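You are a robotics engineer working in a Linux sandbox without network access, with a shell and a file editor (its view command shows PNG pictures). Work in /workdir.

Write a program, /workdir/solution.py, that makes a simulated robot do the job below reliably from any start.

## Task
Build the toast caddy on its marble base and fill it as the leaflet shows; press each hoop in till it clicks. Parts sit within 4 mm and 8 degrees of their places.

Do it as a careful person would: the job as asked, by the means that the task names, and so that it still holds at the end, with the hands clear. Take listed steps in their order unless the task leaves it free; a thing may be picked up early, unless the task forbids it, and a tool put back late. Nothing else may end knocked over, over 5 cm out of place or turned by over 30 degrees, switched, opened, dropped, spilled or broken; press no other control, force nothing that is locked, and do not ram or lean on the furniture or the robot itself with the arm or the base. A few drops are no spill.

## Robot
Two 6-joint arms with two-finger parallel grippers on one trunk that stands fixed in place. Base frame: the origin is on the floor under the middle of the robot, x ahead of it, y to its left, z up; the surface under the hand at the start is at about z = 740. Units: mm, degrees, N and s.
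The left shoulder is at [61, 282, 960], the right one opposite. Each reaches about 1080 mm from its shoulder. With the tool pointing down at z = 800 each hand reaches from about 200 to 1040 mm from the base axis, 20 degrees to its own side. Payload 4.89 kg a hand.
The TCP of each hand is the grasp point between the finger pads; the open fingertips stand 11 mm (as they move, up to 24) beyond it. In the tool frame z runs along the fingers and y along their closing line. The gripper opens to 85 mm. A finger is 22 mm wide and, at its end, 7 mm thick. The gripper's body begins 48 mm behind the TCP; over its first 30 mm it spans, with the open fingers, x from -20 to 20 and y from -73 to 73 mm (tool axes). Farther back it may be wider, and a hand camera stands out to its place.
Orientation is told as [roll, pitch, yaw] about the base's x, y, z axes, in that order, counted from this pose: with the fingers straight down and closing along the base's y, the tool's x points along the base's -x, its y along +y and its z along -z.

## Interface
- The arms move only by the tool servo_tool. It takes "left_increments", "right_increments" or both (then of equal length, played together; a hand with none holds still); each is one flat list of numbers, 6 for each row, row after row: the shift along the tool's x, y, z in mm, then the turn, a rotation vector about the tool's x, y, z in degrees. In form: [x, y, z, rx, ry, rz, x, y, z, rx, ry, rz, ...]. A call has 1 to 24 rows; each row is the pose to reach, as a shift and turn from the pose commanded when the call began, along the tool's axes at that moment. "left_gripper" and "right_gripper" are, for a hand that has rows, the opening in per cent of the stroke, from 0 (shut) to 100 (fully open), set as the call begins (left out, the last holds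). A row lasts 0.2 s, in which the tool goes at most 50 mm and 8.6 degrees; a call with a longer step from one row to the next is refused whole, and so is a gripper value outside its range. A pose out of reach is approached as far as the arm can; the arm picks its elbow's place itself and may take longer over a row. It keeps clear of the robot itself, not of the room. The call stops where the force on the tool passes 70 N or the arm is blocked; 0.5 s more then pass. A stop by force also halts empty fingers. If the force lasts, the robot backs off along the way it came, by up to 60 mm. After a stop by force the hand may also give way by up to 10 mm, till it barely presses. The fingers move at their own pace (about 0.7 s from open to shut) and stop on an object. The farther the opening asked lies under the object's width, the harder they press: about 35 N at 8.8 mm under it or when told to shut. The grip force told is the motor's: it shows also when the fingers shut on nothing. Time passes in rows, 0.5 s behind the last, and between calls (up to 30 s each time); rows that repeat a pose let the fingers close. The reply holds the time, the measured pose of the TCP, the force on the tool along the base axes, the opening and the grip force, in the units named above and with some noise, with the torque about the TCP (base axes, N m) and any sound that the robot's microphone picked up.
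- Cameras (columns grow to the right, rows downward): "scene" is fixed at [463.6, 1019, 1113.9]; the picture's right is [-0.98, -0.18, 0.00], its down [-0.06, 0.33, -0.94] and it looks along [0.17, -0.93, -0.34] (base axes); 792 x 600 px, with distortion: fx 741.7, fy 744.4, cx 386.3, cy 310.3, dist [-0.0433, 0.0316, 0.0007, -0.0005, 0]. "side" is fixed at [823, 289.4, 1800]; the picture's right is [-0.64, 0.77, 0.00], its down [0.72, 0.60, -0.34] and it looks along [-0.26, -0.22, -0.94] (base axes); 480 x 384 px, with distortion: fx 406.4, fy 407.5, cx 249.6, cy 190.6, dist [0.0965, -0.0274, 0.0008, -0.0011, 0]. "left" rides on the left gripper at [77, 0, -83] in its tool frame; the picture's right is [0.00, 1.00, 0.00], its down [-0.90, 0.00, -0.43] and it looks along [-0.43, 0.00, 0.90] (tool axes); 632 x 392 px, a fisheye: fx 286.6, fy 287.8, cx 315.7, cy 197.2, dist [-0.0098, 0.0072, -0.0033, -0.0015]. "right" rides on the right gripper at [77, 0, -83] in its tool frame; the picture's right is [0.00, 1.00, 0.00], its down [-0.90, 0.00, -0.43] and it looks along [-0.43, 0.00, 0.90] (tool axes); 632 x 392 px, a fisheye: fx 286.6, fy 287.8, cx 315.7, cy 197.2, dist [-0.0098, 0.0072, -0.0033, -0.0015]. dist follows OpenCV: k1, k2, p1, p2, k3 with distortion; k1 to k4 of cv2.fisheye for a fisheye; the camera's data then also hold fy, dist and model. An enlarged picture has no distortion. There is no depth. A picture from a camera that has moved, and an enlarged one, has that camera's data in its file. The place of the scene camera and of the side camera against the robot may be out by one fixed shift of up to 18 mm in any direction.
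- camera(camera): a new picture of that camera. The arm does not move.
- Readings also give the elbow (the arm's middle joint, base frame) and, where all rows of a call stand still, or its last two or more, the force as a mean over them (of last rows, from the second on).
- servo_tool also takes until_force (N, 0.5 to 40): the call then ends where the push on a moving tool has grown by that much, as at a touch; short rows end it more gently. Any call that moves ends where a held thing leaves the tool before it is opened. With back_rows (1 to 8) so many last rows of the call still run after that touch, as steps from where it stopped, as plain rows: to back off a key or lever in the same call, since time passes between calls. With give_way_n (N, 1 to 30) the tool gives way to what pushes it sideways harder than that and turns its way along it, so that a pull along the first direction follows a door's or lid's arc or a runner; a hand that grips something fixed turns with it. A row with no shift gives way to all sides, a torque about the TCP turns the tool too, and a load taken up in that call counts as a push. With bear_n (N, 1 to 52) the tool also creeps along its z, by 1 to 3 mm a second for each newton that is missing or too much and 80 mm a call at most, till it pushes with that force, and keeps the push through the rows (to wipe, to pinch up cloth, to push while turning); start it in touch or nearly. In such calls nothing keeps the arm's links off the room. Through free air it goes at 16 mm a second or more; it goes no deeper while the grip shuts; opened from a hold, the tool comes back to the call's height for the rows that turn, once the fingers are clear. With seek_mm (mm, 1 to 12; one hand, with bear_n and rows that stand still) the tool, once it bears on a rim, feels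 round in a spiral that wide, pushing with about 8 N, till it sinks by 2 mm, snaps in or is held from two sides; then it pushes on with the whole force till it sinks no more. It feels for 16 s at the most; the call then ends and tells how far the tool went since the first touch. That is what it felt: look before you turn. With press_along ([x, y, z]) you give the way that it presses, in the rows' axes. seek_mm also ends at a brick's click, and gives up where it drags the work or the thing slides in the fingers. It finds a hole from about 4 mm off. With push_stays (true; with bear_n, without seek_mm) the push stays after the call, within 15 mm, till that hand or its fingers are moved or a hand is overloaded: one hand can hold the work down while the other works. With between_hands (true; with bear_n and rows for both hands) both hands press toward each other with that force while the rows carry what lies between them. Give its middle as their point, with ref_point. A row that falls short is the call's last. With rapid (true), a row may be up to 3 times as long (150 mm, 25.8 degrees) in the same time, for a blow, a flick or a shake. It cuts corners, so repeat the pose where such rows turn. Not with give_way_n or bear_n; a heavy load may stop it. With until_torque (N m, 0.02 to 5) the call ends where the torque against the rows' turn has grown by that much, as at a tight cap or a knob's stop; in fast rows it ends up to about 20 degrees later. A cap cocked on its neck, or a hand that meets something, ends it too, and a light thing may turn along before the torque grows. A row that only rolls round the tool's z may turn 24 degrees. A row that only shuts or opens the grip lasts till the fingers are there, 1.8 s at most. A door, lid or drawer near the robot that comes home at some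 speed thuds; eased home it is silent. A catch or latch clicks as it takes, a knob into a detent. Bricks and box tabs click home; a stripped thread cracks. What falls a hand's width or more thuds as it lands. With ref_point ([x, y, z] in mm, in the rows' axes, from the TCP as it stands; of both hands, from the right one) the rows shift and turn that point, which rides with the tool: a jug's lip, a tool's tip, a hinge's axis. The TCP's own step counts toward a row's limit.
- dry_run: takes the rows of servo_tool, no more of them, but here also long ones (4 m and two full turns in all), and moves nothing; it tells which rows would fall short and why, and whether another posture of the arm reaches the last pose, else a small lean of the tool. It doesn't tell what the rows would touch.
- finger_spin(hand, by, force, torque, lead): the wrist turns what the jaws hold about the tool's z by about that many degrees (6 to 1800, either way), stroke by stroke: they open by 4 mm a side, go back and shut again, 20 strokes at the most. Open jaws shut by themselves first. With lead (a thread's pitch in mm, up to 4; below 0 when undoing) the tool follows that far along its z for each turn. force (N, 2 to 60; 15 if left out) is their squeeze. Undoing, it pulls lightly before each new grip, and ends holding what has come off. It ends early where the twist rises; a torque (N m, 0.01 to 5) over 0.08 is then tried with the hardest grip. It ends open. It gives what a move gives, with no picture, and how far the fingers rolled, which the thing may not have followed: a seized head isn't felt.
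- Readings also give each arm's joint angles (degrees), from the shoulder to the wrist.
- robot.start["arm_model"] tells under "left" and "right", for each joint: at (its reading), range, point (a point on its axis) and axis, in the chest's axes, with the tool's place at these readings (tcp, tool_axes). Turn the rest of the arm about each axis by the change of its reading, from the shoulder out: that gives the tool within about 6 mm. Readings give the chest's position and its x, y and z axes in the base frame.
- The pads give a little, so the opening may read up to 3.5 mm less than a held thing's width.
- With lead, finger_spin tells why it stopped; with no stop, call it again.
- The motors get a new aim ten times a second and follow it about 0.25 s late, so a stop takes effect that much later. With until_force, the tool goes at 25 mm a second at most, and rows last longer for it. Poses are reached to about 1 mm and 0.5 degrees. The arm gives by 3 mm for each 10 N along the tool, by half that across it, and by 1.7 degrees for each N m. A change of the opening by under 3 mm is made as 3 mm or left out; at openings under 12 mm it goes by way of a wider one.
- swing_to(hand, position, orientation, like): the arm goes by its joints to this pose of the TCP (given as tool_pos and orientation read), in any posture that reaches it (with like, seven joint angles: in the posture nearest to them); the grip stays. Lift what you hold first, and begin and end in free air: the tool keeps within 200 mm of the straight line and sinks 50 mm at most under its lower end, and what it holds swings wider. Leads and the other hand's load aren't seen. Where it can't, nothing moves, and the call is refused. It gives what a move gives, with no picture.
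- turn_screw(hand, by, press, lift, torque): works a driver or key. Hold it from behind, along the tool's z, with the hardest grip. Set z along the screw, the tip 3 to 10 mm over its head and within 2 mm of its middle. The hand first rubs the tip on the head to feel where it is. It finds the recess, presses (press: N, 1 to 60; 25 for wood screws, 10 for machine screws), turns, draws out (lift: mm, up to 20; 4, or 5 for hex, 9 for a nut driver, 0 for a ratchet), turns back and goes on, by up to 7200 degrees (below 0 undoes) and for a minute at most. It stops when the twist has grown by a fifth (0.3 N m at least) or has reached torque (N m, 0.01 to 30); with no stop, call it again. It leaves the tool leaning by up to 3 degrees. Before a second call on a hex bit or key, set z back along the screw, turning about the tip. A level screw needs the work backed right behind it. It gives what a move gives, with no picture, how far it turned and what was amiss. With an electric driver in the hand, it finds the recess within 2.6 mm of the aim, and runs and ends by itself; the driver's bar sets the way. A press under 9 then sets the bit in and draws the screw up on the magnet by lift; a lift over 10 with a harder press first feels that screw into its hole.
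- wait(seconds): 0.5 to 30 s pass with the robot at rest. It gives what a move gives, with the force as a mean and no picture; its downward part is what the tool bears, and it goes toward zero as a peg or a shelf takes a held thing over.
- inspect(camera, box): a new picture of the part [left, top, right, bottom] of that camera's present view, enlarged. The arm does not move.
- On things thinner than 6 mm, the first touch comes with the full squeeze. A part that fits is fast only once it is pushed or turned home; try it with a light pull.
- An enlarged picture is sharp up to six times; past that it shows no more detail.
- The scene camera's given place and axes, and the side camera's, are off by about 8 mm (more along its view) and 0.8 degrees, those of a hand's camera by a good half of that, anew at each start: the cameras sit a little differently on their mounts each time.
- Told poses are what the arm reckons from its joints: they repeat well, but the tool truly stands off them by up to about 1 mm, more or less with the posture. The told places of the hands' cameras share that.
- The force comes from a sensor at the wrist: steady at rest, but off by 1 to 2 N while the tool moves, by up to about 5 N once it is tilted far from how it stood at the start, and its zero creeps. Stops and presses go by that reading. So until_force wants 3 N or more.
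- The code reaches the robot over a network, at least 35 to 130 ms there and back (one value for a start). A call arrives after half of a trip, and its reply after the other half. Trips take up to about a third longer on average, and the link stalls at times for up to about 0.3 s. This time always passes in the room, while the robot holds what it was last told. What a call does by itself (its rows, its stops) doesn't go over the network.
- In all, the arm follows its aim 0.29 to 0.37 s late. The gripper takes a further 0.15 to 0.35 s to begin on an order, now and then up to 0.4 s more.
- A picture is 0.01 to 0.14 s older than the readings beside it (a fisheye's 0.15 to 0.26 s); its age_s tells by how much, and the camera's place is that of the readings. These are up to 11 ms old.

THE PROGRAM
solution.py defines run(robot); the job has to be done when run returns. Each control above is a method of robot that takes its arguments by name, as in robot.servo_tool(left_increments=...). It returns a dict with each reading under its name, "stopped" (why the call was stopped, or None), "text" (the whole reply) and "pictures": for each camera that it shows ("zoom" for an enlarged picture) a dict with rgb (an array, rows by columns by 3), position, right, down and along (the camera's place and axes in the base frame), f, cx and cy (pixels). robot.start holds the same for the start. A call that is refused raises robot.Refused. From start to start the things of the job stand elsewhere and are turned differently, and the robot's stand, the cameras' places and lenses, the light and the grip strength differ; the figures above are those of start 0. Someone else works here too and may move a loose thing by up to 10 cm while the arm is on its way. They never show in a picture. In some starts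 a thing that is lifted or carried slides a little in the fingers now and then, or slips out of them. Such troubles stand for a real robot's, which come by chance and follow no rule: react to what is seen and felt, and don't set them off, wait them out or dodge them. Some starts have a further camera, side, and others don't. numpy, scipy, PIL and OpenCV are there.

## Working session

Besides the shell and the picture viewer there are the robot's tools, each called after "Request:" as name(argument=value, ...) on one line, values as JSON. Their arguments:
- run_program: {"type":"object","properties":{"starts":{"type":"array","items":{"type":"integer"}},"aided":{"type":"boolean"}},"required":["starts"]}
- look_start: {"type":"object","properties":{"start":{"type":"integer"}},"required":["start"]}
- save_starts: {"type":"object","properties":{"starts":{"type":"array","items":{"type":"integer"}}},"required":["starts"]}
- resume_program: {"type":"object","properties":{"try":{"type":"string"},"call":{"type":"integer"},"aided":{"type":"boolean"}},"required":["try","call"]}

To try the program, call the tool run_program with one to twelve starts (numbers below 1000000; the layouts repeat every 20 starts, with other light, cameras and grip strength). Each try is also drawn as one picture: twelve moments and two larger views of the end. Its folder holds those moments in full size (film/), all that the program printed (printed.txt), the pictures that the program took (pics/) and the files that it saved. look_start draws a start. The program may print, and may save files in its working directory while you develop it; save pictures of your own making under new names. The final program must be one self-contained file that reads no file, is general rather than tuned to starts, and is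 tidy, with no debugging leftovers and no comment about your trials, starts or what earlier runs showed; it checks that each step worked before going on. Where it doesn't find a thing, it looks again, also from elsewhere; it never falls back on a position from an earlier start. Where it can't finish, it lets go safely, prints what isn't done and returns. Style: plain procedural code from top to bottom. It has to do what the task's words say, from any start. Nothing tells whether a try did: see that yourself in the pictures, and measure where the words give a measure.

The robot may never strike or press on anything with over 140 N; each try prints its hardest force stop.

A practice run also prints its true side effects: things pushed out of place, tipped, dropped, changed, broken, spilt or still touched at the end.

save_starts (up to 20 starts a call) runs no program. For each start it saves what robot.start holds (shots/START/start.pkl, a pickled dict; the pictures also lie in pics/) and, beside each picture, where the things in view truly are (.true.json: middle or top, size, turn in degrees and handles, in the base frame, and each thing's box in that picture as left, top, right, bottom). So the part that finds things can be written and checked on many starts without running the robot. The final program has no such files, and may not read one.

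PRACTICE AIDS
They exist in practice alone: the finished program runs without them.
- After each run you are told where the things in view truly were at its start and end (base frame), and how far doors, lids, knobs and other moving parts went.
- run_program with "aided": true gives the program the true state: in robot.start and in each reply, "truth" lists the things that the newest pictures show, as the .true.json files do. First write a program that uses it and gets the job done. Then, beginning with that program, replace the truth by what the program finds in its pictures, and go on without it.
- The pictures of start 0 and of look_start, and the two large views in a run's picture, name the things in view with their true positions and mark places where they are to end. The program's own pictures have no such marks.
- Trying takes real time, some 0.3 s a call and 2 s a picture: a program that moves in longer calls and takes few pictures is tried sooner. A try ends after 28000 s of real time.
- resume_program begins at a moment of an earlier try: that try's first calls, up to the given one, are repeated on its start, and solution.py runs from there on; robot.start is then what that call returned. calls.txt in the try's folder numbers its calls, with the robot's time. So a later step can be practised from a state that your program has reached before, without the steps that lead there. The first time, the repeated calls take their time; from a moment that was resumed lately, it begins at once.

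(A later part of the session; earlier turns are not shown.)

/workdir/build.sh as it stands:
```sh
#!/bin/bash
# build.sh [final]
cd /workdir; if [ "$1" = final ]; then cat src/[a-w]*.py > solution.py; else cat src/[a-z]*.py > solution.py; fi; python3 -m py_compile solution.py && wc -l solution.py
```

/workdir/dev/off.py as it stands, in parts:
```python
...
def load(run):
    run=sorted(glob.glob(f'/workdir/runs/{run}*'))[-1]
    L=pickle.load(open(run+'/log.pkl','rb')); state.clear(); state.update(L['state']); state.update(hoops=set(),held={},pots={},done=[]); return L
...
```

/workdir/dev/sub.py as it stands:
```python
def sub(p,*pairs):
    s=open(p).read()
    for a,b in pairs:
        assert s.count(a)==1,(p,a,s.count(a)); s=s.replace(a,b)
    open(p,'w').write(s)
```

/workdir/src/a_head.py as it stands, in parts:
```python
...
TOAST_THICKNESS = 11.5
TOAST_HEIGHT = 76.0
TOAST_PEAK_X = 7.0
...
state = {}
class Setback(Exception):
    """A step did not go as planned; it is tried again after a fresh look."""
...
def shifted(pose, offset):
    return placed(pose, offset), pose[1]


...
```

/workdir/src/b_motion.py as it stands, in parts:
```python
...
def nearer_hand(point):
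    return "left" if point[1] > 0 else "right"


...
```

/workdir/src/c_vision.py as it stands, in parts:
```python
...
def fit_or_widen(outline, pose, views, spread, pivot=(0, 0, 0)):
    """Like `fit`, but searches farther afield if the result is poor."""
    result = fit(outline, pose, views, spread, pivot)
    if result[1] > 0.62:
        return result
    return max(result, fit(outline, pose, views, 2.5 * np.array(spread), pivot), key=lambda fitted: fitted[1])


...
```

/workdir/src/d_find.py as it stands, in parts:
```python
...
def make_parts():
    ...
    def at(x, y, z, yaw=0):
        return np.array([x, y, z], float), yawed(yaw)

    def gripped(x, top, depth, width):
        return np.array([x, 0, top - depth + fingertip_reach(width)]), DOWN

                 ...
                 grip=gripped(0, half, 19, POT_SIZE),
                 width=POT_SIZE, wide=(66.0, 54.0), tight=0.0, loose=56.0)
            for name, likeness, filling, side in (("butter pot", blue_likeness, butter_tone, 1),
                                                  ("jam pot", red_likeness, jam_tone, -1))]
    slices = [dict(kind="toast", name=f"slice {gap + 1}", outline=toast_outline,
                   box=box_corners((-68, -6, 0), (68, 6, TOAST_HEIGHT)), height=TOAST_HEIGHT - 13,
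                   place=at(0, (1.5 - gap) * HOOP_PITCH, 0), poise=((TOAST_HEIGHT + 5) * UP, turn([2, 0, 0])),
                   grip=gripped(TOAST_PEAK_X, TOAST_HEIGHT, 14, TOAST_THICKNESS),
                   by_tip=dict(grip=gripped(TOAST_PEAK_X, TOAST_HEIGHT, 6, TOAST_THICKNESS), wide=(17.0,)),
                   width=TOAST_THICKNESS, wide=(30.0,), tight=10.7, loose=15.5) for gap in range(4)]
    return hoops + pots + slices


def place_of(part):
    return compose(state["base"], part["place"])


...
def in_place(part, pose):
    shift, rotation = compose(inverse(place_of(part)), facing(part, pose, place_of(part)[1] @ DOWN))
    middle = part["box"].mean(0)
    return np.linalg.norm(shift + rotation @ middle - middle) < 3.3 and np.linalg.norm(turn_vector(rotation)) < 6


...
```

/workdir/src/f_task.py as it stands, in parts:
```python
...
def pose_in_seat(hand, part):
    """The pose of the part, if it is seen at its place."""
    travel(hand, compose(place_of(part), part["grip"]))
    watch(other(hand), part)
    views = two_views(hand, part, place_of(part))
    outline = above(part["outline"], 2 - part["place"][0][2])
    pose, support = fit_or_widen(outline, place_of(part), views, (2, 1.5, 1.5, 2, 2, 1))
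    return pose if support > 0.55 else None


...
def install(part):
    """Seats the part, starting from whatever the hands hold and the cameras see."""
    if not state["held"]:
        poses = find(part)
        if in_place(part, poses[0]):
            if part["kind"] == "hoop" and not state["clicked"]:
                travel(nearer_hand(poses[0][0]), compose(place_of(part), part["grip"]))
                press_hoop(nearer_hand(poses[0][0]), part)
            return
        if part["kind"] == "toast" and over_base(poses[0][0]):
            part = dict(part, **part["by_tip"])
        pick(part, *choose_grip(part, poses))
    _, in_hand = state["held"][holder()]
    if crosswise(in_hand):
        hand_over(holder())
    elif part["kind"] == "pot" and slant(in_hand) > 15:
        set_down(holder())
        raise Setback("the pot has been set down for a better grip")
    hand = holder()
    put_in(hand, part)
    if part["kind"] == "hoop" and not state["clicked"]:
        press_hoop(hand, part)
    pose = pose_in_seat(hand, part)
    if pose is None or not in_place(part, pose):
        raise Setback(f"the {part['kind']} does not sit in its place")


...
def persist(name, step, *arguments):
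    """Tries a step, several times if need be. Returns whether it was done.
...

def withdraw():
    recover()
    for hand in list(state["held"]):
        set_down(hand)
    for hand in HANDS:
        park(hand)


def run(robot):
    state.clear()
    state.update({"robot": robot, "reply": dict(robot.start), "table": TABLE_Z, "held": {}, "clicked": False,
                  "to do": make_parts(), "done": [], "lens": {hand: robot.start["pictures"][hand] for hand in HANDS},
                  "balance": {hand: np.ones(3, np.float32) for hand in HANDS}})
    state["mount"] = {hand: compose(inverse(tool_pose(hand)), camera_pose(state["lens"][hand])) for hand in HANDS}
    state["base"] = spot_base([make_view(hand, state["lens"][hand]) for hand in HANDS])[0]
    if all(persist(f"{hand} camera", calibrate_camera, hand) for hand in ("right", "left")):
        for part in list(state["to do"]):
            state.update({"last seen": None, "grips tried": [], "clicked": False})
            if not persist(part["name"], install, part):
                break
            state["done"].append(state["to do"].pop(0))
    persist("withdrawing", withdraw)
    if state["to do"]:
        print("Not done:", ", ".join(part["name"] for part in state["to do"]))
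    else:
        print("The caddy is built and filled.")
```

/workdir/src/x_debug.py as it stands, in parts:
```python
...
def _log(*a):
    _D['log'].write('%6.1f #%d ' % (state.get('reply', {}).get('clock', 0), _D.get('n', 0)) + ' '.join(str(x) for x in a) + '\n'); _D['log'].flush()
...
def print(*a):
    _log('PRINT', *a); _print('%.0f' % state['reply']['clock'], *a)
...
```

View /workdir/v/a.png

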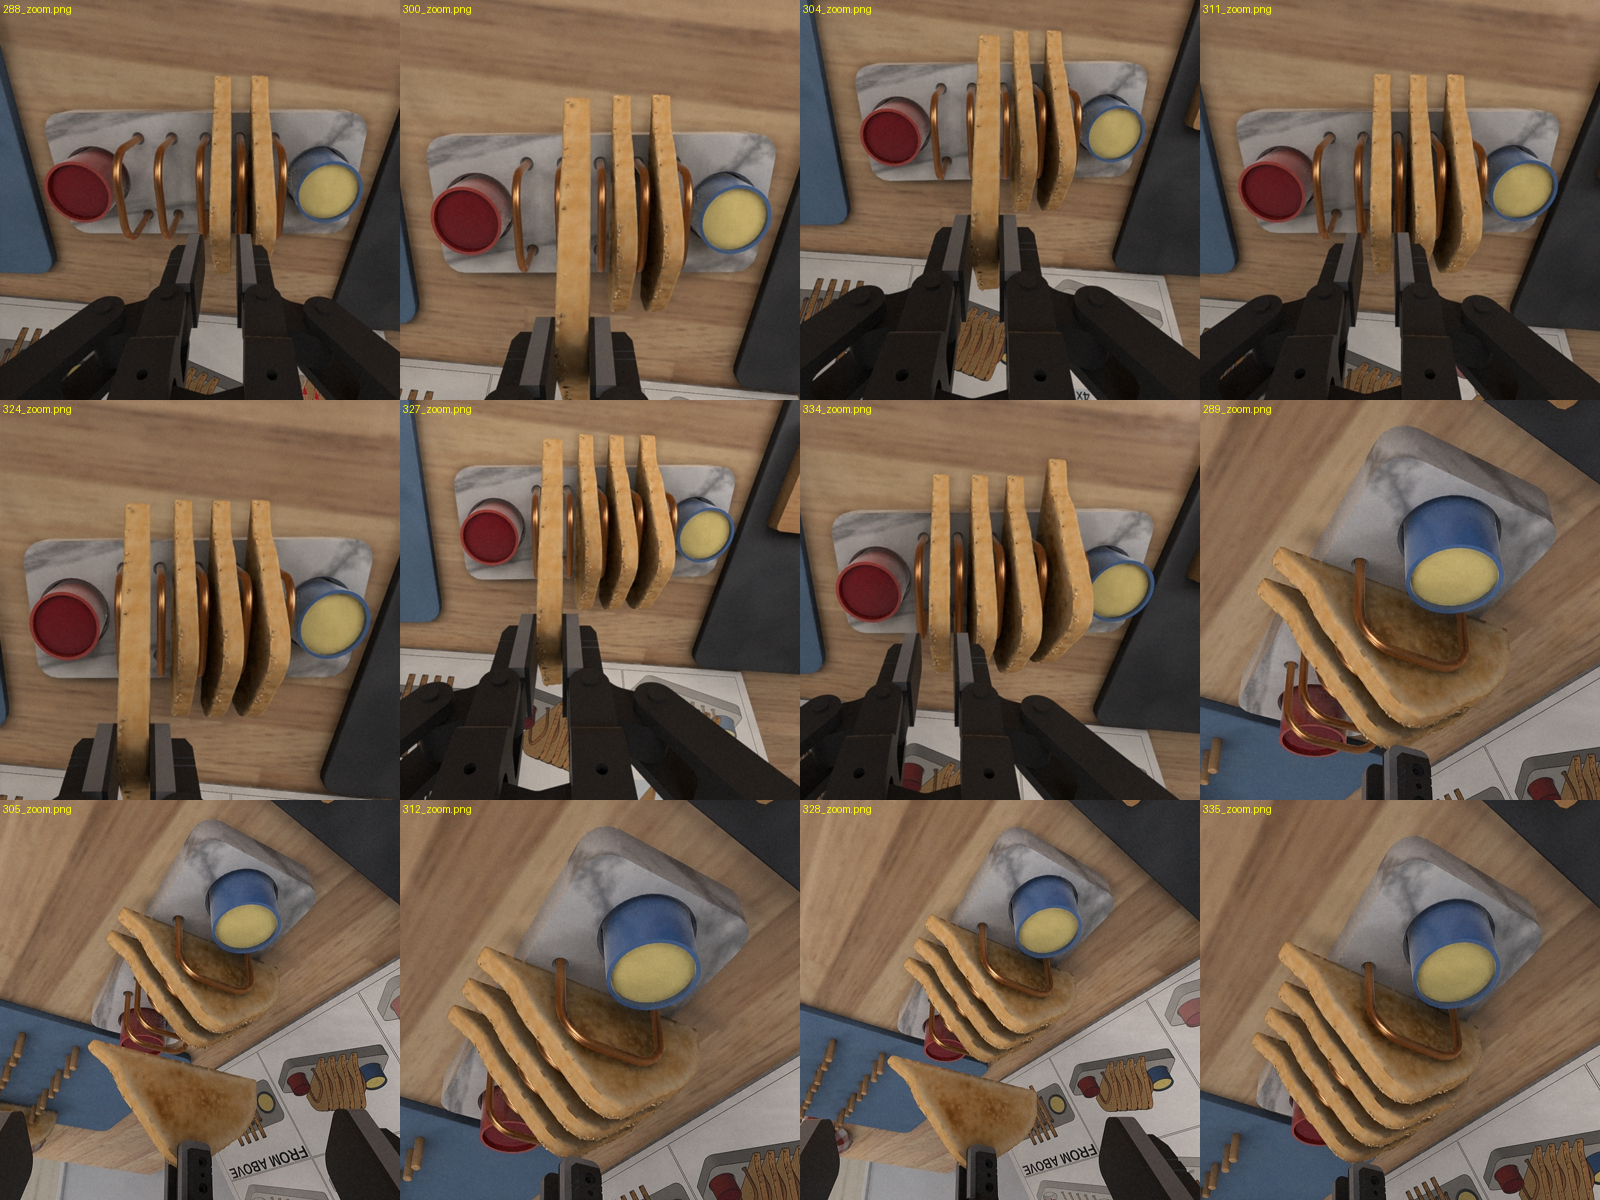

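```bash
cd /workdir && cat > dev/drift.py <<'E'
# movements of seated parts between successive truths
import sys,glob,pickle,numpy as np,os
n=0;tot=0
for run in sorted(glob.glob('/workdir/runs/0[0-9][0-9]_*')):
    if not os.path.exists(run+'/log.pkl'): continue
    try: L=pickle.load(open(run+'/log.pkl','rb'))
    except Exception as e: continue
    V=[v for v in L['views'] if v.get('truth')]
    if not V: continue
    last={}; base=None; used=False
    for v in V:
        b=[t for t in v['truth'] if 'marble' in t['name']]
        if not b: continue
        b=b[0]; a=np.radians(b['yaw']); R=np.array([[np.cos(a),-np.sin(a)],[np.sin(a),np.cos(a)]])
        for t in v['truth']:
            for k,ys,z in (('toast',[36,12,-12,-36],800),('pot',[83,-83],768)):
                if k in t['name'] and abs(t['centre'][2]-z)<1.5:
                    p=(np.array(t['centre'][:2])-b['centre'][:2])@R; i=int(np.argmin(abs(p[1]-np.array(ys))))
                    if abs(p[1]-ys[i])>10 or abs(p[0])>40: continue
                    used|=k=='toast'
                    if (k,i) in last and np.linalg.norm(p-last[k,i][0])>1.6:
                        print(run.split('/')[-1],k,i,(last[k,i][0]-[0,ys[i]]).round(1),'->',(p-[0,ys[i]]).round(1),'calls',last[k,i][1],v['call'],v['by'][-4:])
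                    last[k,i]=p,v['call']
    tot+=used
print(tot,'runs')
E
python3 dev/drift.py 2>&1 | tail -60
```

```text
Traceback (most recent call last):
  File "/workdir/dev/drift.py", line 8, in <module>
    V=[v for v in L['views'] if v.get('truth')]
                  ~^^^^^^^^^
TypeError: list indices must be integers or slices, not str
```

```bash
cd /workdir && sed -i "s/    V=\[v for/    if not isinstance(L,dict): continue\n    V=[v for/" dev/drift.py && python3 dev/drift.py 2>&1 | tail -60
```

```text
035_start124 toast 0 [7.4 2.3] -> [-1.   0.9] calls 254 268 ['g', 'pose_in_seat', 'two_views', 'look']
035_start124 toast 1 [-5.8  0.3] -> [-2.6  0.7] calls 305 321 ['g', 'pose_in_seat', 'two_views', 'look']
035_start124 toast 2 [-8.2  1.4] -> [0.2 2.8] calls 356 370 ['g', 'pose_in_seat', 'two_views', 'look']
035_start124 toast 3 [-9.6  2.2] -> [-0.4  2.5] calls 405 421 ['g', 'pose_in_seat', 'two_views', 'look']
035_start125 toast 0 [6.7 1.3] -> [0.7 1. ] calls 242 255 ['g', 'pose_in_seat', 'two_views', 'look']
035_start125 toast 1 [-6.4 -1.2] -> [-0.4 -0. ] calls 289 303 ['g', 'pose_in_seat', 'two_views', 'look']
035_start125 toast 2 [-8.6  0.7] -> [-0.6 -0. ] calls 338 354 ['g', 'pose_in_seat', 'two_views', 'look']
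035_start125 toast 3 [-8.8  2.7] -> [-1.8  0.9] calls 389 405 ['g', 'pose_in_seat', 'two_views', 'look']
035_start133 toast 0 [ 6.2 -0.5] -> [0.1 1.4] calls 267 282 ['g', 'pose_in_seat', 'two_views', 'look']
035_start133 toast 1 [-6.4 -0.7] -> [-0.6 -0.4] calls 318 333 ['g', 'pose_in_seat', 'two_views', 'look']
035_start133 toast 2 [-8.5  1.4] -> [-1.9 -1.3] calls 368 383 ['g', 'pose_in_seat', 'two_views', 'look']
035_start133 toast 3 [-8.1  1.6] -> [-1.2  0.2] calls 420 434 ['g', 'pose_in_seat', 'two_views', 'look']
035_start137 toast 0 [5.7 2.2] -> [0.7 0. ] calls 254 268 ['g', 'pose_in_seat', 'two_views', 'look']
035_start137 toast 1 [-5.4 -0.2] -> [0.6 0. ] calls 303 317 ['g', 'pose_in_seat', 'two_views', 'look']
035_start137 toast 2 [-7.6  0.7] -> [ 1.5 -1. ] calls 353 367 ['g', 'pose_in_seat', 'two_views', 'look']
035_start137 toast 3 [-6.8  1.7] -> [ 1.3 -1. ] calls 405 419 ['g', 'pose_in_seat', 'two_views', 'look']
62 runs
```

```bash
cd /workdir && cat > solution.py <<'E'
import numpy as np
def run(robot):
    for k in ('clock','left_tool_pos','left_orientation','right_tool_pos','right_orientation','right_wrist_force','left_wrist_force','right_width','stopped','heard'):
        print(k, robot.start.get(k))
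    r = robot.camera(camera='right')
    print([(t['centre'], t.get('yaw')) for t in r['truth'] if 'toast' in t['name']])
E
```

```text
(no output)
```

Request:
resume_program(try="037_start206", call=288, aided=true)

```text
start 206: the program ran to its end; ended at 468 s after 1 calls; force stops 0; side effects: caddy toast4 is still touched; picture: runs/038_start206/film.png
truly, at the start (base frame, mm): marble caddy base middle [644.0, -2.0, 751.0], turned 7.0 degrees; red jam pot middle [697.0, 245.0, 772.0], turned 61.0 degrees; blue butter pot middle [705.0, 413.0, 772.0], turned 84.0 degrees; toast triangle middle [596.0, -202.0, 788.0], turned 4.0 degrees; toast triangle middle [601.0, -268.0, 788.0], turned 4.0 degrees; toast triangle middle [606.0, -334.0, 788.0], turned 4.0 degrees; toast triangle middle [611.0, -399.0, 788.0], turned 4.0 degrees; copper hoop middle [584.0, 385.0, 783.0], turned 0.0 degrees; copper hoop middle [584.0, 335.0, 783.0], turned 0.0 degrees; copper hoop middle [584.0, 285.0, 783.0], turned 0.0 degrees; copper hoop middle [584.0, 235.0, 783.0], turned 0.0 degrees; copper hoop middle [584.0, 185.0, 783.0], turned 0.0 degrees; napkin middle [626.0, -570.0, 763.0], its own corners [[633.0, -585.0, 741.0], [689.0, -651.0, 745.0], [702.0, -579.0, 771.0], [507.0, -483.0, 743.0]], 23% lying open; black parts board middle [644.0, 285.0, 752.0], turned -90.0 degrees; blue cooling board middle [623.0, -299.0, 759.0], turned -86.0 degrees
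truly, at the end (base frame, mm): marble caddy base middle [643.0, -2.0, 751.0], turned 7.0 degrees; red jam pot middle [654.0, -85.0, 768.0], turned 158.0 degrees; blue butter pot middle [634.0, 81.0, 768.0], turned 5.0 degrees; toast triangle middle [639.0, 34.0, 800.0], turned 7.0 degrees; toast triangle middle [641.0, 10.0, 800.0], turned 7.0 degrees; toast triangle middle [644.0, -13.0, 800.0], turned 7.0 degrees; toast triangle middle [646.0, -39.0, 800.0], turned 7.0 degrees; copper hoop middle [649.0, -50.0, 779.0], turned 6.0 degrees; copper hoop middle [646.0, -26.0, 779.0], turned 7.0 degrees; copper hoop middle [643.0, -2.0, 779.0], turned 7.0 degrees; copper hoop middle [640.0, 22.0, 779.0], turned 6.0 degrees; copper hoop middle [638.0, 46.0, 779.0], turned 7.0 degrees; leaflet middle [896.0, -10.0, 873.0], turned -90.0 degrees; blue cooling board middle [623.0, -299.0, 759.0], turned -86.0 degrees; black parts board middle [644.0, 285.0, 752.0], turned -90.0 degrees
clock 467.8
left_tool_pos [555.6, 96.4, 960.4]
left_orientation [-0.2, -32.0, -55.6]
right_tool_pos [652.9, -39.4, 847.0]
right_orientation [2.3, -0.4, 6.9]
right_wrist_force [-0.8, -0.3, 1.4]
left_wrist_force [-0.2, 0.3, -2.2]
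right_width 10.8
stopped None
heard None
[([639.0, 34.0, 800.0], 7.0), ([641.0, 10.0, 800.0], 7.0), ([644.0, -13.0, 800.0], 7.0), ([646.0, -39.0, 800.0], 7.0)]
```

```bash
cd /workdir && cat solution.py && ls -la dev/final_v1.py && ls runs | tail -3 && cp solution.py dev/probe.py
```

```text
import numpy as np
def run(robot):
    for k in ('clock','left_tool_pos','left_orientation','right_tool_pos','right_orientation','right_wrist_force','left_wrist_force','right_width','stopped','heard'):
        print(k, robot.start.get(k))
    r = robot.camera(camera='right')
    print([(t['centre'], t.get('yaw')) for t in r['truth'] if 'toast' in t['name']])
-rw-r--r-- 1 agent agent 76883 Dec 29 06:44 dev/final_v1.py
037_start210
037_start211
038_start206
```

Request:
resume_program(try="037_start206", call=290, aided=true)

```text
start 206: the program ran to its end; ended at 471 s after 1 calls; force stops 0; side effects: none; picture: runs/039_start206/film.png
truly, at the start (base frame, mm): marble caddy base middle [644.0, -2.0, 751.0], turned 7.0 degrees; red jam pot middle [697.0, 245.0, 772.0], turned 61.0 degrees; blue butter pot middle [705.0, 413.0, 772.0], turned 84.0 degrees; toast triangle middle [596.0, -202.0, 788.0], turned 4.0 degrees; toast triangle middle [601.0, -268.0, 788.0], turned 4.0 degrees; toast triangle middle [606.0, -334.0, 788.0], turned 4.0 degrees; toast triangle middle [611.0, -399.0, 788.0], turned 4.0 degrees; copper hoop middle [584.0, 385.0, 783.0], turned 0.0 degrees; copper hoop middle [584.0, 335.0, 783.0], turned 0.0 degrees; copper hoop middle [584.0, 285.0, 783.0], turned 0.0 degrees; copper hoop middle [584.0, 235.0, 783.0], turned 0.0 degrees; copper hoop middle [584.0, 185.0, 783.0], turned 0.0 degrees; napkin middle [626.0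, -570.0, 763.0], its own corners [[633.0, -585.0, 741.0], [689.0, -651.0, 745.0], [702.0, -579.0, 771.0], [507.0, -483.0, 743.0]], 23% lying open; black parts board middle [644.0, 285.0, 752.0], turned -90.0 degrees; blue cooling board middle [623.0, -299.0, 759.0], turned -86.0 degrees
truly, at the end (base frame, mm): marble caddy base middle [643.0, -2.0, 751.0], turned 7.0 degrees; red jam pot middle [654.0, -85.0, 768.0], turned 158.0 degrees; blue butter pot middle [634.0, 81.0, 768.0], turned 5.0 degrees; toast triangle middle [629.0, 33.0, 800.0], turned 6.0 degrees; toast triangle middle [641.0, 10.0, 800.0], turned 7.0 degrees; toast triangle middle [644.0, -13.0, 800.0], turned 7.0 degrees; toast triangle middle [646.0, -37.0, 800.0], turned 7.0 degrees; copper hoop middle [649.0, -50.0, 779.0], turned 6.0 degrees; copper hoop middle [646.0, -26.0, 779.0], turned 7.0 degrees; copper hoop middle [643.0, -2.0, 779.0], turned 7.0 degrees; copper hoop middle [640.0, 22.0, 779.0], turned 6.0 degrees; copper hoop middle [638.0, 46.0, 779.0], turned 7.0 degrees; leaflet middle [896.0, -10.0, 873.0], turned -90.0 degrees; blue cooling board middle [623.0, -299.0, 759.0], turned -86.0 degrees; black parts board middle [644.0, 285.0, 752.0], turned -90.0 degrees
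clock 470.6
left_tool_pos [555.6, 96.4, 960.4]
left_orientation [-0.2, -32.0, -55.6]
right_tool_pos [652.8, -39.5, 871.3]
right_orientation [2.3, -0.4, 6.9]
right_wrist_force [-0.5, 0.3, 0.0]
left_wrist_force [-0.3, 0.4, -2.2]
right_width 15.6
stopped None
heard None
[([629.0, 33.0, 800.0], 6.0), ([641.0, 10.0, 800.0], 7.0), ([644.0, -13.0, 800.0], 7.0), ([646.0, -37.0, 800.0], 7.0)]
```

Request:
resume_program(try="037_start206", call=289, aided=true)

```text
start 206: the program ran to its end; ended at 469 s after 1 calls; force stops 0; side effects: caddy toast4 is still touched; picture: runs/040_start206/film.png
truly, at the start (base frame, mm): marble caddy base middle [644.0, -2.0, 751.0], turned 7.0 degrees; red jam pot middle [697.0, 245.0, 772.0], turned 61.0 degrees; blue butter pot middle [705.0, 413.0, 772.0], turned 84.0 degrees; toast triangle middle [596.0, -202.0, 788.0], turned 4.0 degrees; toast triangle middle [601.0, -268.0, 788.0], turned 4.0 degrees; toast triangle middle [606.0, -334.0, 788.0], turned 4.0 degrees; toast triangle middle [611.0, -399.0, 788.0], turned 4.0 degrees; copper hoop middle [584.0, 385.0, 783.0], turned 0.0 degrees; copper hoop middle [584.0, 335.0, 783.0], turned 0.0 degrees; copper hoop middle [584.0, 285.0, 783.0], turned 0.0 degrees; copper hoop middle [584.0, 235.0, 783.0], turned 0.0 degrees; copper hoop middle [584.0, 185.0, 783.0], turned 0.0 degrees; napkin middle [626.0, -570.0, 763.0], its own corners [[633.0, -585.0, 741.0], [689.0, -651.0, 745.0], [702.0, -579.0, 771.0], [507.0, -483.0, 743.0]], 23% lying open; black parts board middle [644.0, 285.0, 752.0], turned -90.0 degrees; blue cooling board middle [623.0, -299.0, 759.0], turned -86.0 degrees
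truly, at the end (base frame, mm): marble caddy base middle [643.0, -2.0, 751.0], turned 7.0 degrees; red jam pot middle [654.0, -85.0, 768.0], turned 158.0 degrees; blue butter pot middle [634.0, 81.0, 768.0], turned 5.0 degrees; toast triangle middle [639.0, 34.0, 800.0], turned 7.0 degrees; toast triangle middle [641.0, 10.0, 800.0], turned 7.0 degrees; toast triangle middle [644.0, -13.0, 800.0], turned 7.0 degrees; toast triangle middle [646.0, -38.0, 800.0], turned 7.0 degrees; copper hoop middle [649.0, -50.0, 779.0], turned 6.0 degrees; copper hoop middle [646.0, -26.0, 779.0], turned 7.0 degrees; copper hoop middle [643.0, -2.0, 779.0], turned 7.0 degrees; copper hoop middle [640.0, 22.0, 779.0], turned 6.0 degrees; copper hoop middle [638.0, 46.0, 779.0], turned 7.0 degrees; leaflet middle [896.0, -10.0, 873.0], turned -90.0 degrees; blue cooling board middle [623.0, -299.0, 759.0], turned -86.0 degrees; black parts board middle [644.0, 285.0, 752.0], turned -90.0 degrees
clock 469.2
left_tool_pos [555.6, 96.4, 960.4]
left_orientation [-0.2, -32.0, -55.6]
right_tool_pos [653.1, -39.6, 846.7]
right_orientation [2.3, -0.4, 6.9]
right_wrist_force [-1.2, -0.1, 0.2]
left_wrist_force [-0.4, 0.4, -2.3]
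right_width 15.6
stopped None
heard None
[([639.0, 34.0, 800.0], 7.0), ([641.0, 10.0, 800.0], 7.0), ([644.0, -13.0, 800.0], 7.0), ([646.0, -38.0, 800.0], 7.0)]
```

```bash
cd /workdir && cp -r src dev/src_v1 && python3 - <<'E'
exec(open('dev/sub.py').read())
sub('src/f_task.py',
('''    """The pose of the part, if it is seen at its place."""
''','''    """The pose of the part, if it is seen at its place. A slice may stand anywhere along its gap."""
'''),
('''    pose, support = fit_or_widen(outline, place_of(part), views, (2, 1.5, 1.5, 2, 2, 1))
    return pose if support > 0.55 else None
''','''    guesses = [shifted(place_of(part), (x, 0, 0)) for x in (range(-40, 41, 10) if part["kind"] == "toast" else [0])]
    pose, support = max((fit_or_widen(outline, guess, views, (2, 1.5, 1.5, 2, 2, 1)) for guess in guesses),
                        key=lambda fitted: fitted[1])
    return pose if support > 0.55 else None


def sits_right(hand, part):
    pose = pose_in_seat(hand, part)
    return pose is not None and in_place(part, pose)
'''),
('''    pose = pose_in_seat(hand, part)
    if pose is None or not in_place(part, pose):
        raise Setback(f"the {part['kind']} does not sit in its place")
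''','''    if not sits_right(hand, part):
        raise Setback(f"the {part['kind']} does not sit in its place")


def look_over():
    """Looks again at the parts that sit loose. Any that has left its place is to be done again."""
    for part in [part for part in state["done"] if part["kind"] != "hoop"]:
        if not sits_right(nearer_hand(place_of(part)[0]), part):
            print(f"{part['name']}: no longer in its place")
            state["done"] = [seated_part for seated_part in state["done"] if seated_part is not part]
            state["to do"].append(part)
'''),
('''def withdraw():
''','''def install_all(again):
    """Works through what is to be done, in order. Returns whether all of it went in."""
    for part in list(state["to do"]):
        state.update({"last seen": place_of(part)[0] if again else None, "grips tried": [], "clicked": False})
        if not persist(part["name"], install, part):
            return False
        state["done"].append(state["to do"].pop(0))
    return True


def withdraw():
'''),
('''        for part in list(state["to do"]):
            state.update({"last seen": None, "grips tried": [], "clicked": False})
            if not persist(part["name"], install, part):
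                break
            state["done"].append(state["to do"].pop(0))
''','''        for again in (False, True, True, True):
            if not (state["to do"] and install_all(again) and persist("looking over the caddy", look_over)):
                break
'''))
sub('src/d_find.py',
('''                   by_tip=dict(grip=gripped(TOAST_PEAK_X, TOAST_HEIGHT, 6, TOAST_THICKNESS), wide=(17.0,)),
''','''                   by_tip=dict(grip=gripped(TOAST_PEAK_X, TOAST_HEIGHT, 6, TOAST_THICKNESS), wide=(17.0,),
                               poise=at(0, 0, TOAST_HEIGHT + 5)),
'''))
E
cat > dev/y_off2.py <<'E'

# TEST ONLY: some slices are first put in off their places, unnoticed, so that the last look has to catch them
_install0 = install
def install(part):
    if part['kind'] == 'toast' and not part.get('once'):
        rng = np.random.default_rng(int(abs(state['base'][0][1]) * 100) + int(part['name'][-1]))
        dx = rng.choice([0, 0, -5, 5, -10, 10, -18, 18, -30, 25])
        _log('OFFSET', part['name'], dx); _print('offset', part['name'], dx)
        _install0(dict(part, place=shifted(part['place'], (dx, 0, 0))))
        part['once'] = True
    else:
        _install0(part)
E
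cp dev/y_off2.py src/y_off2.py; ./build.sh; rm src/y_off2.py; awk 'length>120' src/[a-w]*.py
```

```text
1855 solution.py
```

Request:
run_program(starts=[160,161,162,163,166,169,170,171], aided=true)

```text
start 160: the program ran to its end; ended at 858 s after 569 calls; force stops 0; side effects: none; picture: runs/041_start160/film.png
truly, at the start (base frame, mm): marble caddy base middle [670.0, 97.0, 751.0], turned -4.0 degrees; red jam pot middle [499.0, 416.0, 762.0], turned -93.0 degrees; blue butter pot middle [599.0, 571.0, 762.0], turned -144.0 degrees; toast triangle middle [675.0, -106.0, 788.0], turned 0.0 degrees; toast triangle middle [675.0, -172.0, 788.0], turned 0.0 degrees; toast triangle middle [675.0, -238.0, 788.0], turned 0.0 degrees; toast triangle middle [675.0, -304.0, 788.0], turned 0.0 degrees; copper hoop middle [634.0, 485.0, 783.0], turned 0.0 degrees; copper hoop middle [634.0, 435.0, 783.0], turned 0.0 degrees; copper hoop middle [634.0, 385.0, 783.0], turned 0.0 degrees; copper hoop middle [634.0, 335.0, 783.0], turned 0.0 degrees; copper hoop middle [634.0, 285.0, 783.0], turned 0.0 degrees; blue cooling board middle [694.0, -205.0, 759.0], turned -90.0 degrees; black parts board middle [694.0, 385.0, 752.0], turned -90.0 degrees; napkin middle [676.0, -470.0, 763.0], its own corners [[683.0, -485.0, 741.0], [739.0, -551.0, 745.0], [752.0, -479.0, 771.0], [557.0, -383.0, 743.0]], 23% lying open; leaflet middle [959.0, 113.0, 873.0], turned -93.0 degrees
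truly, at the end (base frame, mm): marble caddy base middle [669.0, 97.0, 751.0], turned -4.0 degrees; red jam pot middle [663.0, 14.0, 768.0], turned 59.0 degrees; blue butter pot middle [676.0, 180.0, 768.0], turned 122.0 degrees; toast triangle middle [671.0, 133.0, 800.0], turned -4.0 degrees; toast triangle middle [670.0, 110.0, 800.0], turned -4.0 degrees; toast triangle middle [669.0, 84.0, 800.0], turned -4.0 degrees; toast triangle middle [666.0, 61.0, 800.0], turned -4.0 degrees; copper hoop middle [666.0, 49.0, 779.0], turned -4.0 degrees; copper hoop middle [667.0, 73.0, 779.0], turned -5.0 degrees; copper hoop middle [669.0, 97.0, 779.0], turned -4.0 degrees; copper hoop middle [671.0, 121.0, 779.0], turned -4.0 degrees; copper hoop middle [673.0, 145.0, 779.0], turned -4.0 degrees; napkin middle [676.0, -470.0, 763.0], its own corners [[683.0, -485.0, 741.0], [739.0, -551.0, 745.0], [752.0, -479.0, 771.0], [557.0, -383.0, 743.0]], 23% lying open; black parts board middle [694.0, 385.0, 752.0], turned -90.0 degrees
offset slice 1 5
offset slice 2 25
offset slice 3 -30
offset slice 4 -10
534 slice 1: no longer in its place
537 slice 2: no longer in its place
540 slice 3: no longer in its place
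544 slice 4: no longer in its place
695 slice 2: no longer in its place
733 slice 2: the toast does not sit in its place
770 slice 2: the toast does not sit in its place
858 The caddy is built and filled.

start 161: the program ran to its end; ended at 687 s after 423 calls; force stops 0; side effects: none; picture: runs/041_start161/film.png
truly, at the start (base frame, mm): marble caddy base middle [654.0, -17.0, 751.0], turned 2.0 degrees; red jam pot middle [775.0, 103.0, 762.0], turned 2.0 degrees; blue butter pot middle [775.0, 313.0, 772.0], turned 8.0 degrees; toast triangle middle [674.0, -207.0, 788.0], turned 0.0 degrees; toast triangle middle [674.0, -273.0, 788.0], turned 0.0 degrees; toast triangle middle [674.0, -339.0, 788.0], turned 0.0 degrees; toast triangle middle [674.0, -405.0, 788.0], turned 0.0 degrees; copper hoop middle [623.0, 396.0, 783.0], turned 1.0 degrees; copper hoop middle [624.0, 346.0, 783.0], turned 1.0 degrees; copper hoop middle [626.0, 296.0, 783.0], turned 1.0 degrees; copper hoop middle [627.0, 246.0, 783.0], turned 1.0 degrees; copper hoop middle [628.0, 196.0, 783.0], turned 1.0 degrees; blue cooling board middle [693.0, -306.0, 759.0], turned -90.0 degrees; black parts board middle [686.0, 298.0, 752.0], turned -89.0 degrees; napkin middle [677.0, -570.0, 763.0], its own corners [[683.0, -585.0, 741.0], [740.0, -651.0, 745.0], [752.0, -579.0, 771.0], [557.0, -483.0, 743.0]], 23% lying open
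truly, at the end (base frame, mm): marble caddy base middle [653.0, -17.0, 751.0], turned 2.0 degrees; red jam pot middle [656.0, -100.0, 768.0], turned -32.0 degrees; blue butter pot middle [649.0, 67.0, 768.0], turned -79.0 degrees; toast triangle middle [653.0, 19.0, 800.0], turned 2.0 degrees; toast triangle middle [653.0, -3.0, 800.0], turned 2.0 degrees; toast triangle middle [653.0, -28.0, 800.0], turned 1.0 degrees; toast triangle middle [654.0, -52.0, 800.0], turned 1.0 degrees; copper hoop middle [655.0, -65.0, 779.0], turned 2.0 degrees; copper hoop middle [654.0, -41.0, 779.0], turned 2.0 degrees; copper hoop middle [653.0, -17.0, 779.0], turned 2.0 degrees; copper hoop middle [652.0, 7.0, 779.0], turned 2.0 degrees; copper hoop middle [651.0, 31.0, 779.0], turned 2.0 degrees; napkin middle [677.0, -570.0, 763.0], its own corners [[683.0, -585.0, 741.0], [740.0, -651.0, 745.0], [752.0, -579.0, 771.0], [557.0, -483.0, 743.0]], 23% lying open; black parts board middle [686.0, 298.0, 752.0], turned -89.0 degrees; blue cooling board middle [693.0, -306.0, 759.0], turned -90.0 degrees
offset slice 1 0
offset slice 2 25
offset slice 3 18
offset slice 4 0
565 slice 2: no longer in its place
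568 slice 3: no longer in its place
687 The caddy is built and filled.

start 162: the program ran to its end; ended at 651 s after 421 calls; force stops 0; side effects: none; picture: runs/041_start162/film.png
truly, at the start (base frame, mm): marble caddy base middle [586.0, -71.0, 751.0], turned 2.0 degrees; red jam pot middle [539.0, 416.0, 767.0], turned -171.0 degrees; blue butter pot middle [687.0, 361.0, 772.0], turned 22.0 degrees; toast triangle middle [575.0, -256.0, 788.0], turned 0.0 degrees; toast triangle middle [575.0, -322.0, 788.0], turned 0.0 degrees; toast triangle middle [575.0, -388.0, 788.0], turned 0.0 degrees; toast triangle middle [575.0, -454.0, 788.0], turned 0.0 degrees; copper hoop middle [531.0, 349.0, 783.0], turned -3.0 degrees; copper hoop middle [529.0, 299.0, 783.0], turned -3.0 degrees; copper hoop middle [526.0, 249.0, 783.0], turned -3.0 degrees; copper hoop middle [523.0, 200.0, 783.0], turned -3.0 degrees; copper hoop middle [520.0, 150.0, 783.0], turned -3.0 degrees; blue cooling board middle [594.0, -355.0, 759.0], turned -90.0 degrees; black parts board middle [586.0, 246.0, 752.0], turned -93.0 degrees; napkin middle [577.0, -620.0, 763.0], its own corners [[583.0, -635.0, 741.0], [640.0, -701.0, 745.0], [652.0, -629.0, 771.0], [457.0, -533.0, 743.0]], 23% lying open; leaflet middle [858.0, -53.0, 873.0], turned -90.0 degrees
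truly, at the end (base frame, mm): marble caddy base middle [585.0, -71.0, 751.0], turned 2.0 degrees; red jam pot middle [588.0, -155.0, 768.0], turned -78.0 degrees; blue butter pot middle [583.0, 11.0, 768.0], turned -62.0 degrees; toast triangle middle [583.0, -35.0, 800.0], turned 2.0 degrees; toast triangle middle [584.0, -58.0, 800.0], turned 1.0 degrees; toast triangle middle [585.0, -84.0, 800.0], turned 2.0 degrees; toast triangle middle [585.0, -107.0, 800.0], turned 1.0 degrees; copper hoop middle [587.0, -119.0, 779.0], turned 2.0 degrees; copper hoop middle [586.0, -95.0, 779.0], turned 2.0 degrees; copper hoop middle [585.0, -71.0, 779.0], turned 2.0 degrees; copper hoop middle [585.0, -47.0, 779.0], turned 2.0 degrees; copper hoop middle [584.0, -23.0, 779.0], turned 3.0 degrees; napkin middle [577.0, -620.0, 763.0], its own corners [[583.0, -635.0, 741.0], [640.0, -701.0, 745.0], [652.0, -629.0, 771.0], [457.0, -533.0, 743.0]], 23% lying open; blue cooling board middle [594.0, -355.0, 759.0], turned -90.0 degrees; black parts board middle [586.0, 246.0, 752.0], turned -93.0 degrees
offset slice 1 0
offset slice 2 18
offset slice 3 18
offset slice 4 5
503 slice 2: no longer in its place
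507 slice 3: no longer in its place
510 slice 4: no longer in its place
651 The caddy is built and filled.

start 163: the program ran to its end; ended at 650 s after 409 calls; force stops 0; side effects: none; picture: runs/041_start163/film.png
truly, at the start (base frame, mm): marble caddy base middle [568.0, 26.0, 751.0], turned 0.0 degrees; red jam pot middle [675.0, 174.0, 767.0], turned -171.0 degrees; blue butter pot middle [640.0, 259.0, 772.0], turned 98.0 degrees; toast triangle middle [575.0, -156.0, 788.0], turned 0.0 degrees; toast triangle middle [575.0, -222.0, 788.0], turned 0.0 degrees; toast triangle middle [575.0, -288.0, 788.0], turned 0.0 degrees; toast triangle middle [575.0, -354.0, 788.0], turned 0.0 degrees; copper hoop middle [530.0, 445.0, 783.0], turned 0.0 degrees; copper hoop middle [530.0, 395.0, 783.0], turned 0.0 degrees; copper hoop middle [530.0, 345.0, 783.0], turned 0.0 degrees; copper hoop middle [530.0, 295.0, 783.0], turned 0.0 degrees; copper hoop middle [530.0, 245.0, 783.0], turned 0.0 degrees; black parts board middle [590.0, 345.0, 752.0], turned -90.0 degrees; blue cooling board middle [594.0, -255.0, 759.0], turned -90.0 degrees; napkin middle [577.0, -520.0, 763.0], its own corners [[583.0, -535.0, 741.0], [640.0, -601.0, 745.0], [652.0, -529.0, 771.0], [457.0, -433.0, 743.0]], 23% lying open
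truly, at the end (base frame, mm): marble caddy base middle [568.0, 26.0, 751.0], turned 0.0 degrees; red jam pot middle [567.0, -57.0, 768.0], turned -83.0 degrees; blue butter pot middle [569.0, 108.0, 768.0], turned 8.0 degrees; toast triangle middle [567.0, 61.0, 800.0], turned -1.0 degrees; toast triangle middle [567.0, 38.0, 800.0], turned -1.0 degrees; toast triangle middle [567.0, 13.0, 800.0], turned -1.0 degrees; toast triangle middle [567.0, -9.0, 800.0], turned -1.0 degrees; copper hoop middle [568.0, -22.0, 779.0], turned -1.0 degrees; copper hoop middle [568.0, 2.0, 779.0], turned 0.0 degrees; copper hoop middle [568.0, 26.0, 779.0], turned 0.0 degrees; copper hoop middle [568.0, 50.0, 779.0], turned -1.0 degrees; copper hoop middle [568.0, 74.0, 779.0], turned -1.0 degrees; napkin middle [577.0, -520.0, 763.0], its own corners [[583.0, -535.0, 741.0], [640.0, -601.0, 745.0], [652.0, -529.0, 771.0], [457.0, -433.0, 743.0]], 23% lying open; black parts board middle [590.0, 346.0, 752.0], turned -90.0 degrees; blue cooling board middle [594.0, -255.0, 759.0], turned -90.0 degrees
offset slice 1 10
offset slice 2 0
offset slice 3 18
offset slice 4 0
505 slice 1: no longer in its place
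512 slice 3: no longer in its place
650 The caddy is built and filled.

start 166: the program ran to its end; ended at 666 s after 420 calls; force stops 0; side effects: none; picture: runs/041_start166/film.png
truly, at the start (base frame, mm): marble caddy base middle [644.0, -2.0, 751.0], turned 7.0 degrees; red jam pot middle [697.0, 245.0, 772.0], turned 61.0 degrees; blue butter pot middle [705.0, 413.0, 772.0], turned 85.0 degrees; toast triangle middle [596.0, -202.0, 788.0], turned 4.0 degrees; toast triangle middle [601.0, -267.0, 788.0], turned 4.0 degrees; toast triangle middle [606.0, -333.0, 788.0], turned 4.0 degrees; toast triangle middle [612.0, -399.0, 788.0], turned 4.0 degrees; copper hoop middle [584.0, 385.0, 783.0], turned 0.0 degrees; copper hoop middle [584.0, 335.0, 783.0], turned 0.0 degrees; copper hoop middle [584.0, 285.0, 783.0], turned 0.0 degrees; copper hoop middle [584.0, 235.0, 783.0], turned 0.0 degrees; copper hoop middle [584.0, 185.0, 783.0], turned 0.0 degrees; black parts board middle [644.0, 285.0, 752.0], turned -90.0 degrees; blue cooling board middle [623.0, -299.0, 759.0], turned -86.0 degrees; napkin middle [627.0, -570.0, 763.0], its own corners [[633.0, -585.0, 741.0], [690.0, -651.0, 745.0], [702.0, -579.0, 771.0], [507.0, -483.0, 743.0]], 23% lying open; leaflet middle [896.0, -10.0, 873.0], turned -90.0 degrees
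truly, at the end (base frame, mm): marble caddy base middle [644.0, -2.0, 751.0], turned 7.0 degrees; red jam pot middle [654.0, -84.0, 768.0], turned 162.0 degrees; blue butter pot middle [634.0, 81.0, 768.0], turned 1.0 degrees; toast triangle middle [641.0, 34.0, 800.0], turned 6.0 degrees; toast triangle middle [643.0, 10.0, 800.0], turned 6.0 degrees; toast triangle middle [645.0, -13.0, 800.0], turned 7.0 degrees; toast triangle middle [648.0, -37.0, 800.0], turned 7.0 degrees; copper hoop middle [650.0, -49.0, 779.0], turned 6.0 degrees; copper hoop middle [647.0, -25.0, 779.0], turned 7.0 degrees; copper hoop middle [644.0, -2.0, 779.0], turned 7.0 degrees; copper hoop middle [641.0, 22.0, 779.0], turned 7.0 degrees; copper hoop middle [638.0, 46.0, 779.0], turned 7.0 degrees; napkin middle [627.0, -570.0, 763.0], its own corners [[633.0, -585.0, 741.0], [690.0, -651.0, 745.0], [702.0, -579.0, 771.0], [507.0, -483.0, 743.0]], 23% lying open; blue cooling board middle [623.0, -299.0, 759.0], turned -86.0 degrees; black parts board middle [644.0, 285.0, 752.0], turned -90.0 degrees
offset slice 1 10
offset slice 2 -30
offset slice 3 5
offset slice 4 0
483 slice 1: no longer in its place
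486 slice 2: no longer in its place
497 slice 3: no longer in its place
666 The caddy is built and filled.

start 169: the program ran to its end; ended at 631 s after 435 calls; force stops 0; side effects: none; picture: runs/041_start169/film.png
truly, at the start (base frame, mm): marble caddy base middle [598.0, 51.0, 751.0], turned -18.0 degrees; red jam pot middle [759.0, 23.0, 762.0], turned 3.0 degrees; blue butter pot middle [446.0, 405.0, 762.0], turned -95.0 degrees; toast triangle middle [625.0, -156.0, 788.0], turned 0.0 degrees; toast triangle middle [625.0, -222.0, 788.0], turned 0.0 degrees; toast triangle middle [625.0, -288.0, 788.0], turned 0.0 degrees; toast triangle middle [625.0, -354.0, 788.0], turned 0.0 degrees; copper hoop middle [582.0, 465.0, 783.0], turned -2.0 degrees; copper hoop middle [580.0, 415.0, 783.0], turned -2.0 degrees; copper hoop middle [578.0, 365.0, 783.0], turned -2.0 degrees; copper hoop middle [576.0, 315.0, 783.0], turned -2.0 degrees; copper hoop middle [574.0, 265.0, 783.0], turned -2.0 degrees; blue cooling board middle [644.0, -255.0, 759.0], turned -90.0 degrees; black parts board middle [638.0, 363.0, 752.0], turned -92.0 degrees; napkin middle [626.0, -520.0, 763.0], its own corners [[633.0, -535.0, 741.0], [689.0, -601.0, 745.0], [702.0, -529.0, 771.0], [507.0, -433.0, 743.0]], 23% lying open
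truly, at the end (base frame, mm): marble caddy base middle [597.0, 51.0, 751.0], turned -18.0 degrees; red jam pot middle [571.0, -28.0, 768.0], turned 75.0 degrees; blue butter pot middle [622.0, 130.0, 768.0], turned -118.0 degrees; toast triangle middle [607.0, 87.0, 800.0], turned -18.0 degrees; toast triangle middle [601.0, 64.0, 800.0], turned -19.0 degrees; toast triangle middle [592.0, 40.0, 800.0], turned -18.0 degrees; toast triangle middle [584.0, 18.0, 800.0], turned -18.0 degrees; copper hoop middle [582.0, 5.0, 779.0], turned -18.0 degrees; copper hoop middle [589.0, 28.0, 779.0], turned -18.0 degrees; copper hoop middle [597.0, 51.0, 779.0], turned -18.0 degrees; copper hoop middle [604.0, 74.0, 779.0], turned -18.0 degrees; copper hoop middle [612.0, 97.0, 779.0], turned -18.0 degrees; napkin middle [626.0, -520.0, 763.0], its own corners [[633.0, -535.0, 741.0], [689.0, -601.0, 745.0], [702.0, -529.0, 771.0], [507.0, -433.0, 743.0]], 23% lying open; black parts board middle [638.0, 363.0, 752.0], turned -92.0 degrees; blue cooling board middle [644.0, -255.0, 759.0], turned -90.0 degrees
offset slice 1 25
offset slice 2 0
offset slice 3 -30
offset slice 4 -18
493 slice 1: no longer in its place
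500 slice 3: no longer in its place
502 slice 4: no longer in its place
631 The caddy is built and filled.

start 170: the program ran to its end; ended at 652 s after 417 calls; force stops 0; side effects: none; picture: runs/041_start170/film.png
truly, at the start (base frame, mm): marble caddy base middle [718.0, 133.0, 751.0], turned -6.0 degrees; red jam pot middle [607.0, 172.0, 762.0], turned -102.0 degrees; blue butter pot middle [866.0, 533.0, 772.0], turned -25.0 degrees; toast triangle middle [725.0, -56.0, 788.0], turned 0.0 degrees; toast triangle middle [725.0, -122.0, 788.0], turned 0.0 degrees; toast triangle middle [725.0, -188.0, 788.0], turned 0.0 degrees; toast triangle middle [725.0, -254.0, 788.0], turned 0.0 degrees; copper hoop middle [667.0, 532.0, 783.0], turned 3.0 degrees; copper hoop middle [670.0, 482.0, 783.0], turned 3.0 degrees; copper hoop middle [673.0, 433.0, 783.0], turned 3.0 degrees; copper hoop middle [676.0, 383.0, 783.0], turned 3.0 degrees; copper hoop middle [679.0, 333.0, 783.0], turned 3.0 degrees; black parts board middle [733.0, 436.0, 752.0], turned -87.0 degrees; blue cooling board middle [744.0, -155.0, 759.0], turned -90.0 degrees; napkin middle [726.0, -420.0, 763.0], its own corners [[733.0, -435.0, 741.0], [789.0, -501.0, 745.0], [802.0, -429.0, 771.0], [607.0, -333.0, 743.0]], 23% lying open
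truly, at the end (base frame, mm): marble caddy base middle [718.0, 133.0, 751.0], turned -6.0 degrees; red jam pot middle [710.0, 51.0, 768.0], turned -20.0 degrees; blue butter pot middle [727.0, 215.0, 768.0], turned -121.0 degrees; toast triangle middle [723.0, 169.0, 800.0], turned -6.0 degrees; toast triangle middle [720.0, 145.0, 800.0], turned -6.0 degrees; toast triangle middle [717.0, 122.0, 800.0], turned -6.0 degrees; toast triangle middle [715.0, 97.0, 800.0], turned -6.0 degrees; copper hoop middle [713.0, 85.0, 779.0], turned -6.0 degrees; copper hoop middle [716.0, 109.0, 779.0], turned -6.0 degrees; copper hoop middle [718.0, 133.0, 779.0], turned -6.0 degrees; copper hoop middle [721.0, 157.0, 779.0], turned -6.0 degrees; copper hoop middle [723.0, 180.0, 779.0], turned -6.0 degrees; napkin middle [726.0, -420.0, 763.0], its own corners [[733.0, -435.0, 741.0], [789.0, -501.0, 745.0], [802.0, -429.0, 771.0], [607.0, -333.0, 743.0]], 23% lying open; black parts board middle [733.0, 436.0, 752.0], turned -87.0 degrees
offset slice 1 18
offset slice 2 -30
offset slice 3 10
offset slice 4 0
507 slice 1: no longer in its place
510 slice 2: no longer in its place
514 slice 3: no longer in its place
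652 The caddy is built and filled.

start 171: the program ran to its end; ended at 686 s after 459 calls; force stops 0; side effects: none; picture: runs/041_start171/film.png
truly, at the start (base frame, mm): marble caddy base middle [694.0, 59.0, 751.0], turned 15.0 degrees; red jam pot middle [555.0, 106.0, 762.0], turned -89.0 degrees; blue butter pot middle [775.0, 452.0, 772.0], turned -146.0 degrees; toast triangle middle [657.0, -143.0, 788.0], turned -2.0 degrees; toast triangle middle [654.0, -209.0, 788.0], turned -2.0 degrees; toast triangle middle [651.0, -275.0, 788.0], turned -2.0 degrees; toast triangle middle [649.0, -341.0, 788.0], turned -2.0 degrees; copper hoop middle [625.0, 458.0, 783.0], turned -1.0 degrees; copper hoop middle [624.0, 408.0, 783.0], turned -1.0 degrees; copper hoop middle [623.0, 358.0, 783.0], turned -1.0 degrees; copper hoop middle [621.0, 308.0, 783.0], turned -1.0 degrees; copper hoop middle [620.0, 258.0, 783.0], turned -1.0 degrees; black parts board middle [683.0, 357.0, 752.0], turned -91.0 degrees; blue cooling board middle [672.0, -243.0, 759.0], turned -92.0 degrees; napkin middle [676.0, -520.0, 763.0], its own corners [[683.0, -535.0, 741.0], [739.0, -601.0, 745.0], [752.0, -529.0, 771.0], [557.0, -433.0, 743.0]], 23% lying open
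truly, at the end (base frame, mm): marble caddy base middle [694.0, 59.0, 751.0], turned 15.0 degrees; red jam pot middle [716.0, -20.0, 768.0], turned 16.0 degrees; blue butter pot middle [672.0, 139.0, 768.0], turned 143.0 degrees; toast triangle middle [684.0, 94.0, 800.0], turned 15.0 degrees; toast triangle middle [690.0, 71.0, 800.0], turned 15.0 degrees; toast triangle middle [697.0, 49.0, 800.0], turned 14.0 degrees; toast triangle middle [702.0, 24.0, 800.0], turned 15.0 degrees; copper hoop middle [706.0, 13.0, 779.0], turned 14.0 degrees; copper hoop middle [700.0, 36.0, 779.0], turned 15.0 degrees; copper hoop middle [694.0, 59.0, 779.0], turned 15.0 degrees; copper hoop middle [688.0, 82.0, 779.0], turned 14.0 degrees; copper hoop middle [681.0, 106.0, 779.0], turned 15.0 degrees; napkin middle [676.0, -520.0, 763.0], its own corners [[683.0, -535.0, 741.0], [739.0, -601.0, 745.0], [752.0, -529.0, 771.0], [557.0, -433.0, 743.0]], 23% lying open; black parts board middle [683.0, 357.0, 752.0], turned -91.0 degrees; blue cooling board middle [672.0, -243.0, 759.0], turned -92.0 degrees
offset slice 1 -30
offset slice 2 18
offset slice 3 0
offset slice 4 25
502 slice 1: no longer in its place
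505 slice 2: no longer in its place
508 slice 3: no longer in its place
511 slice 4: no longer in its place
570 slice 2: the toast does not sit in its place
686 The caddy is built and filled.
```

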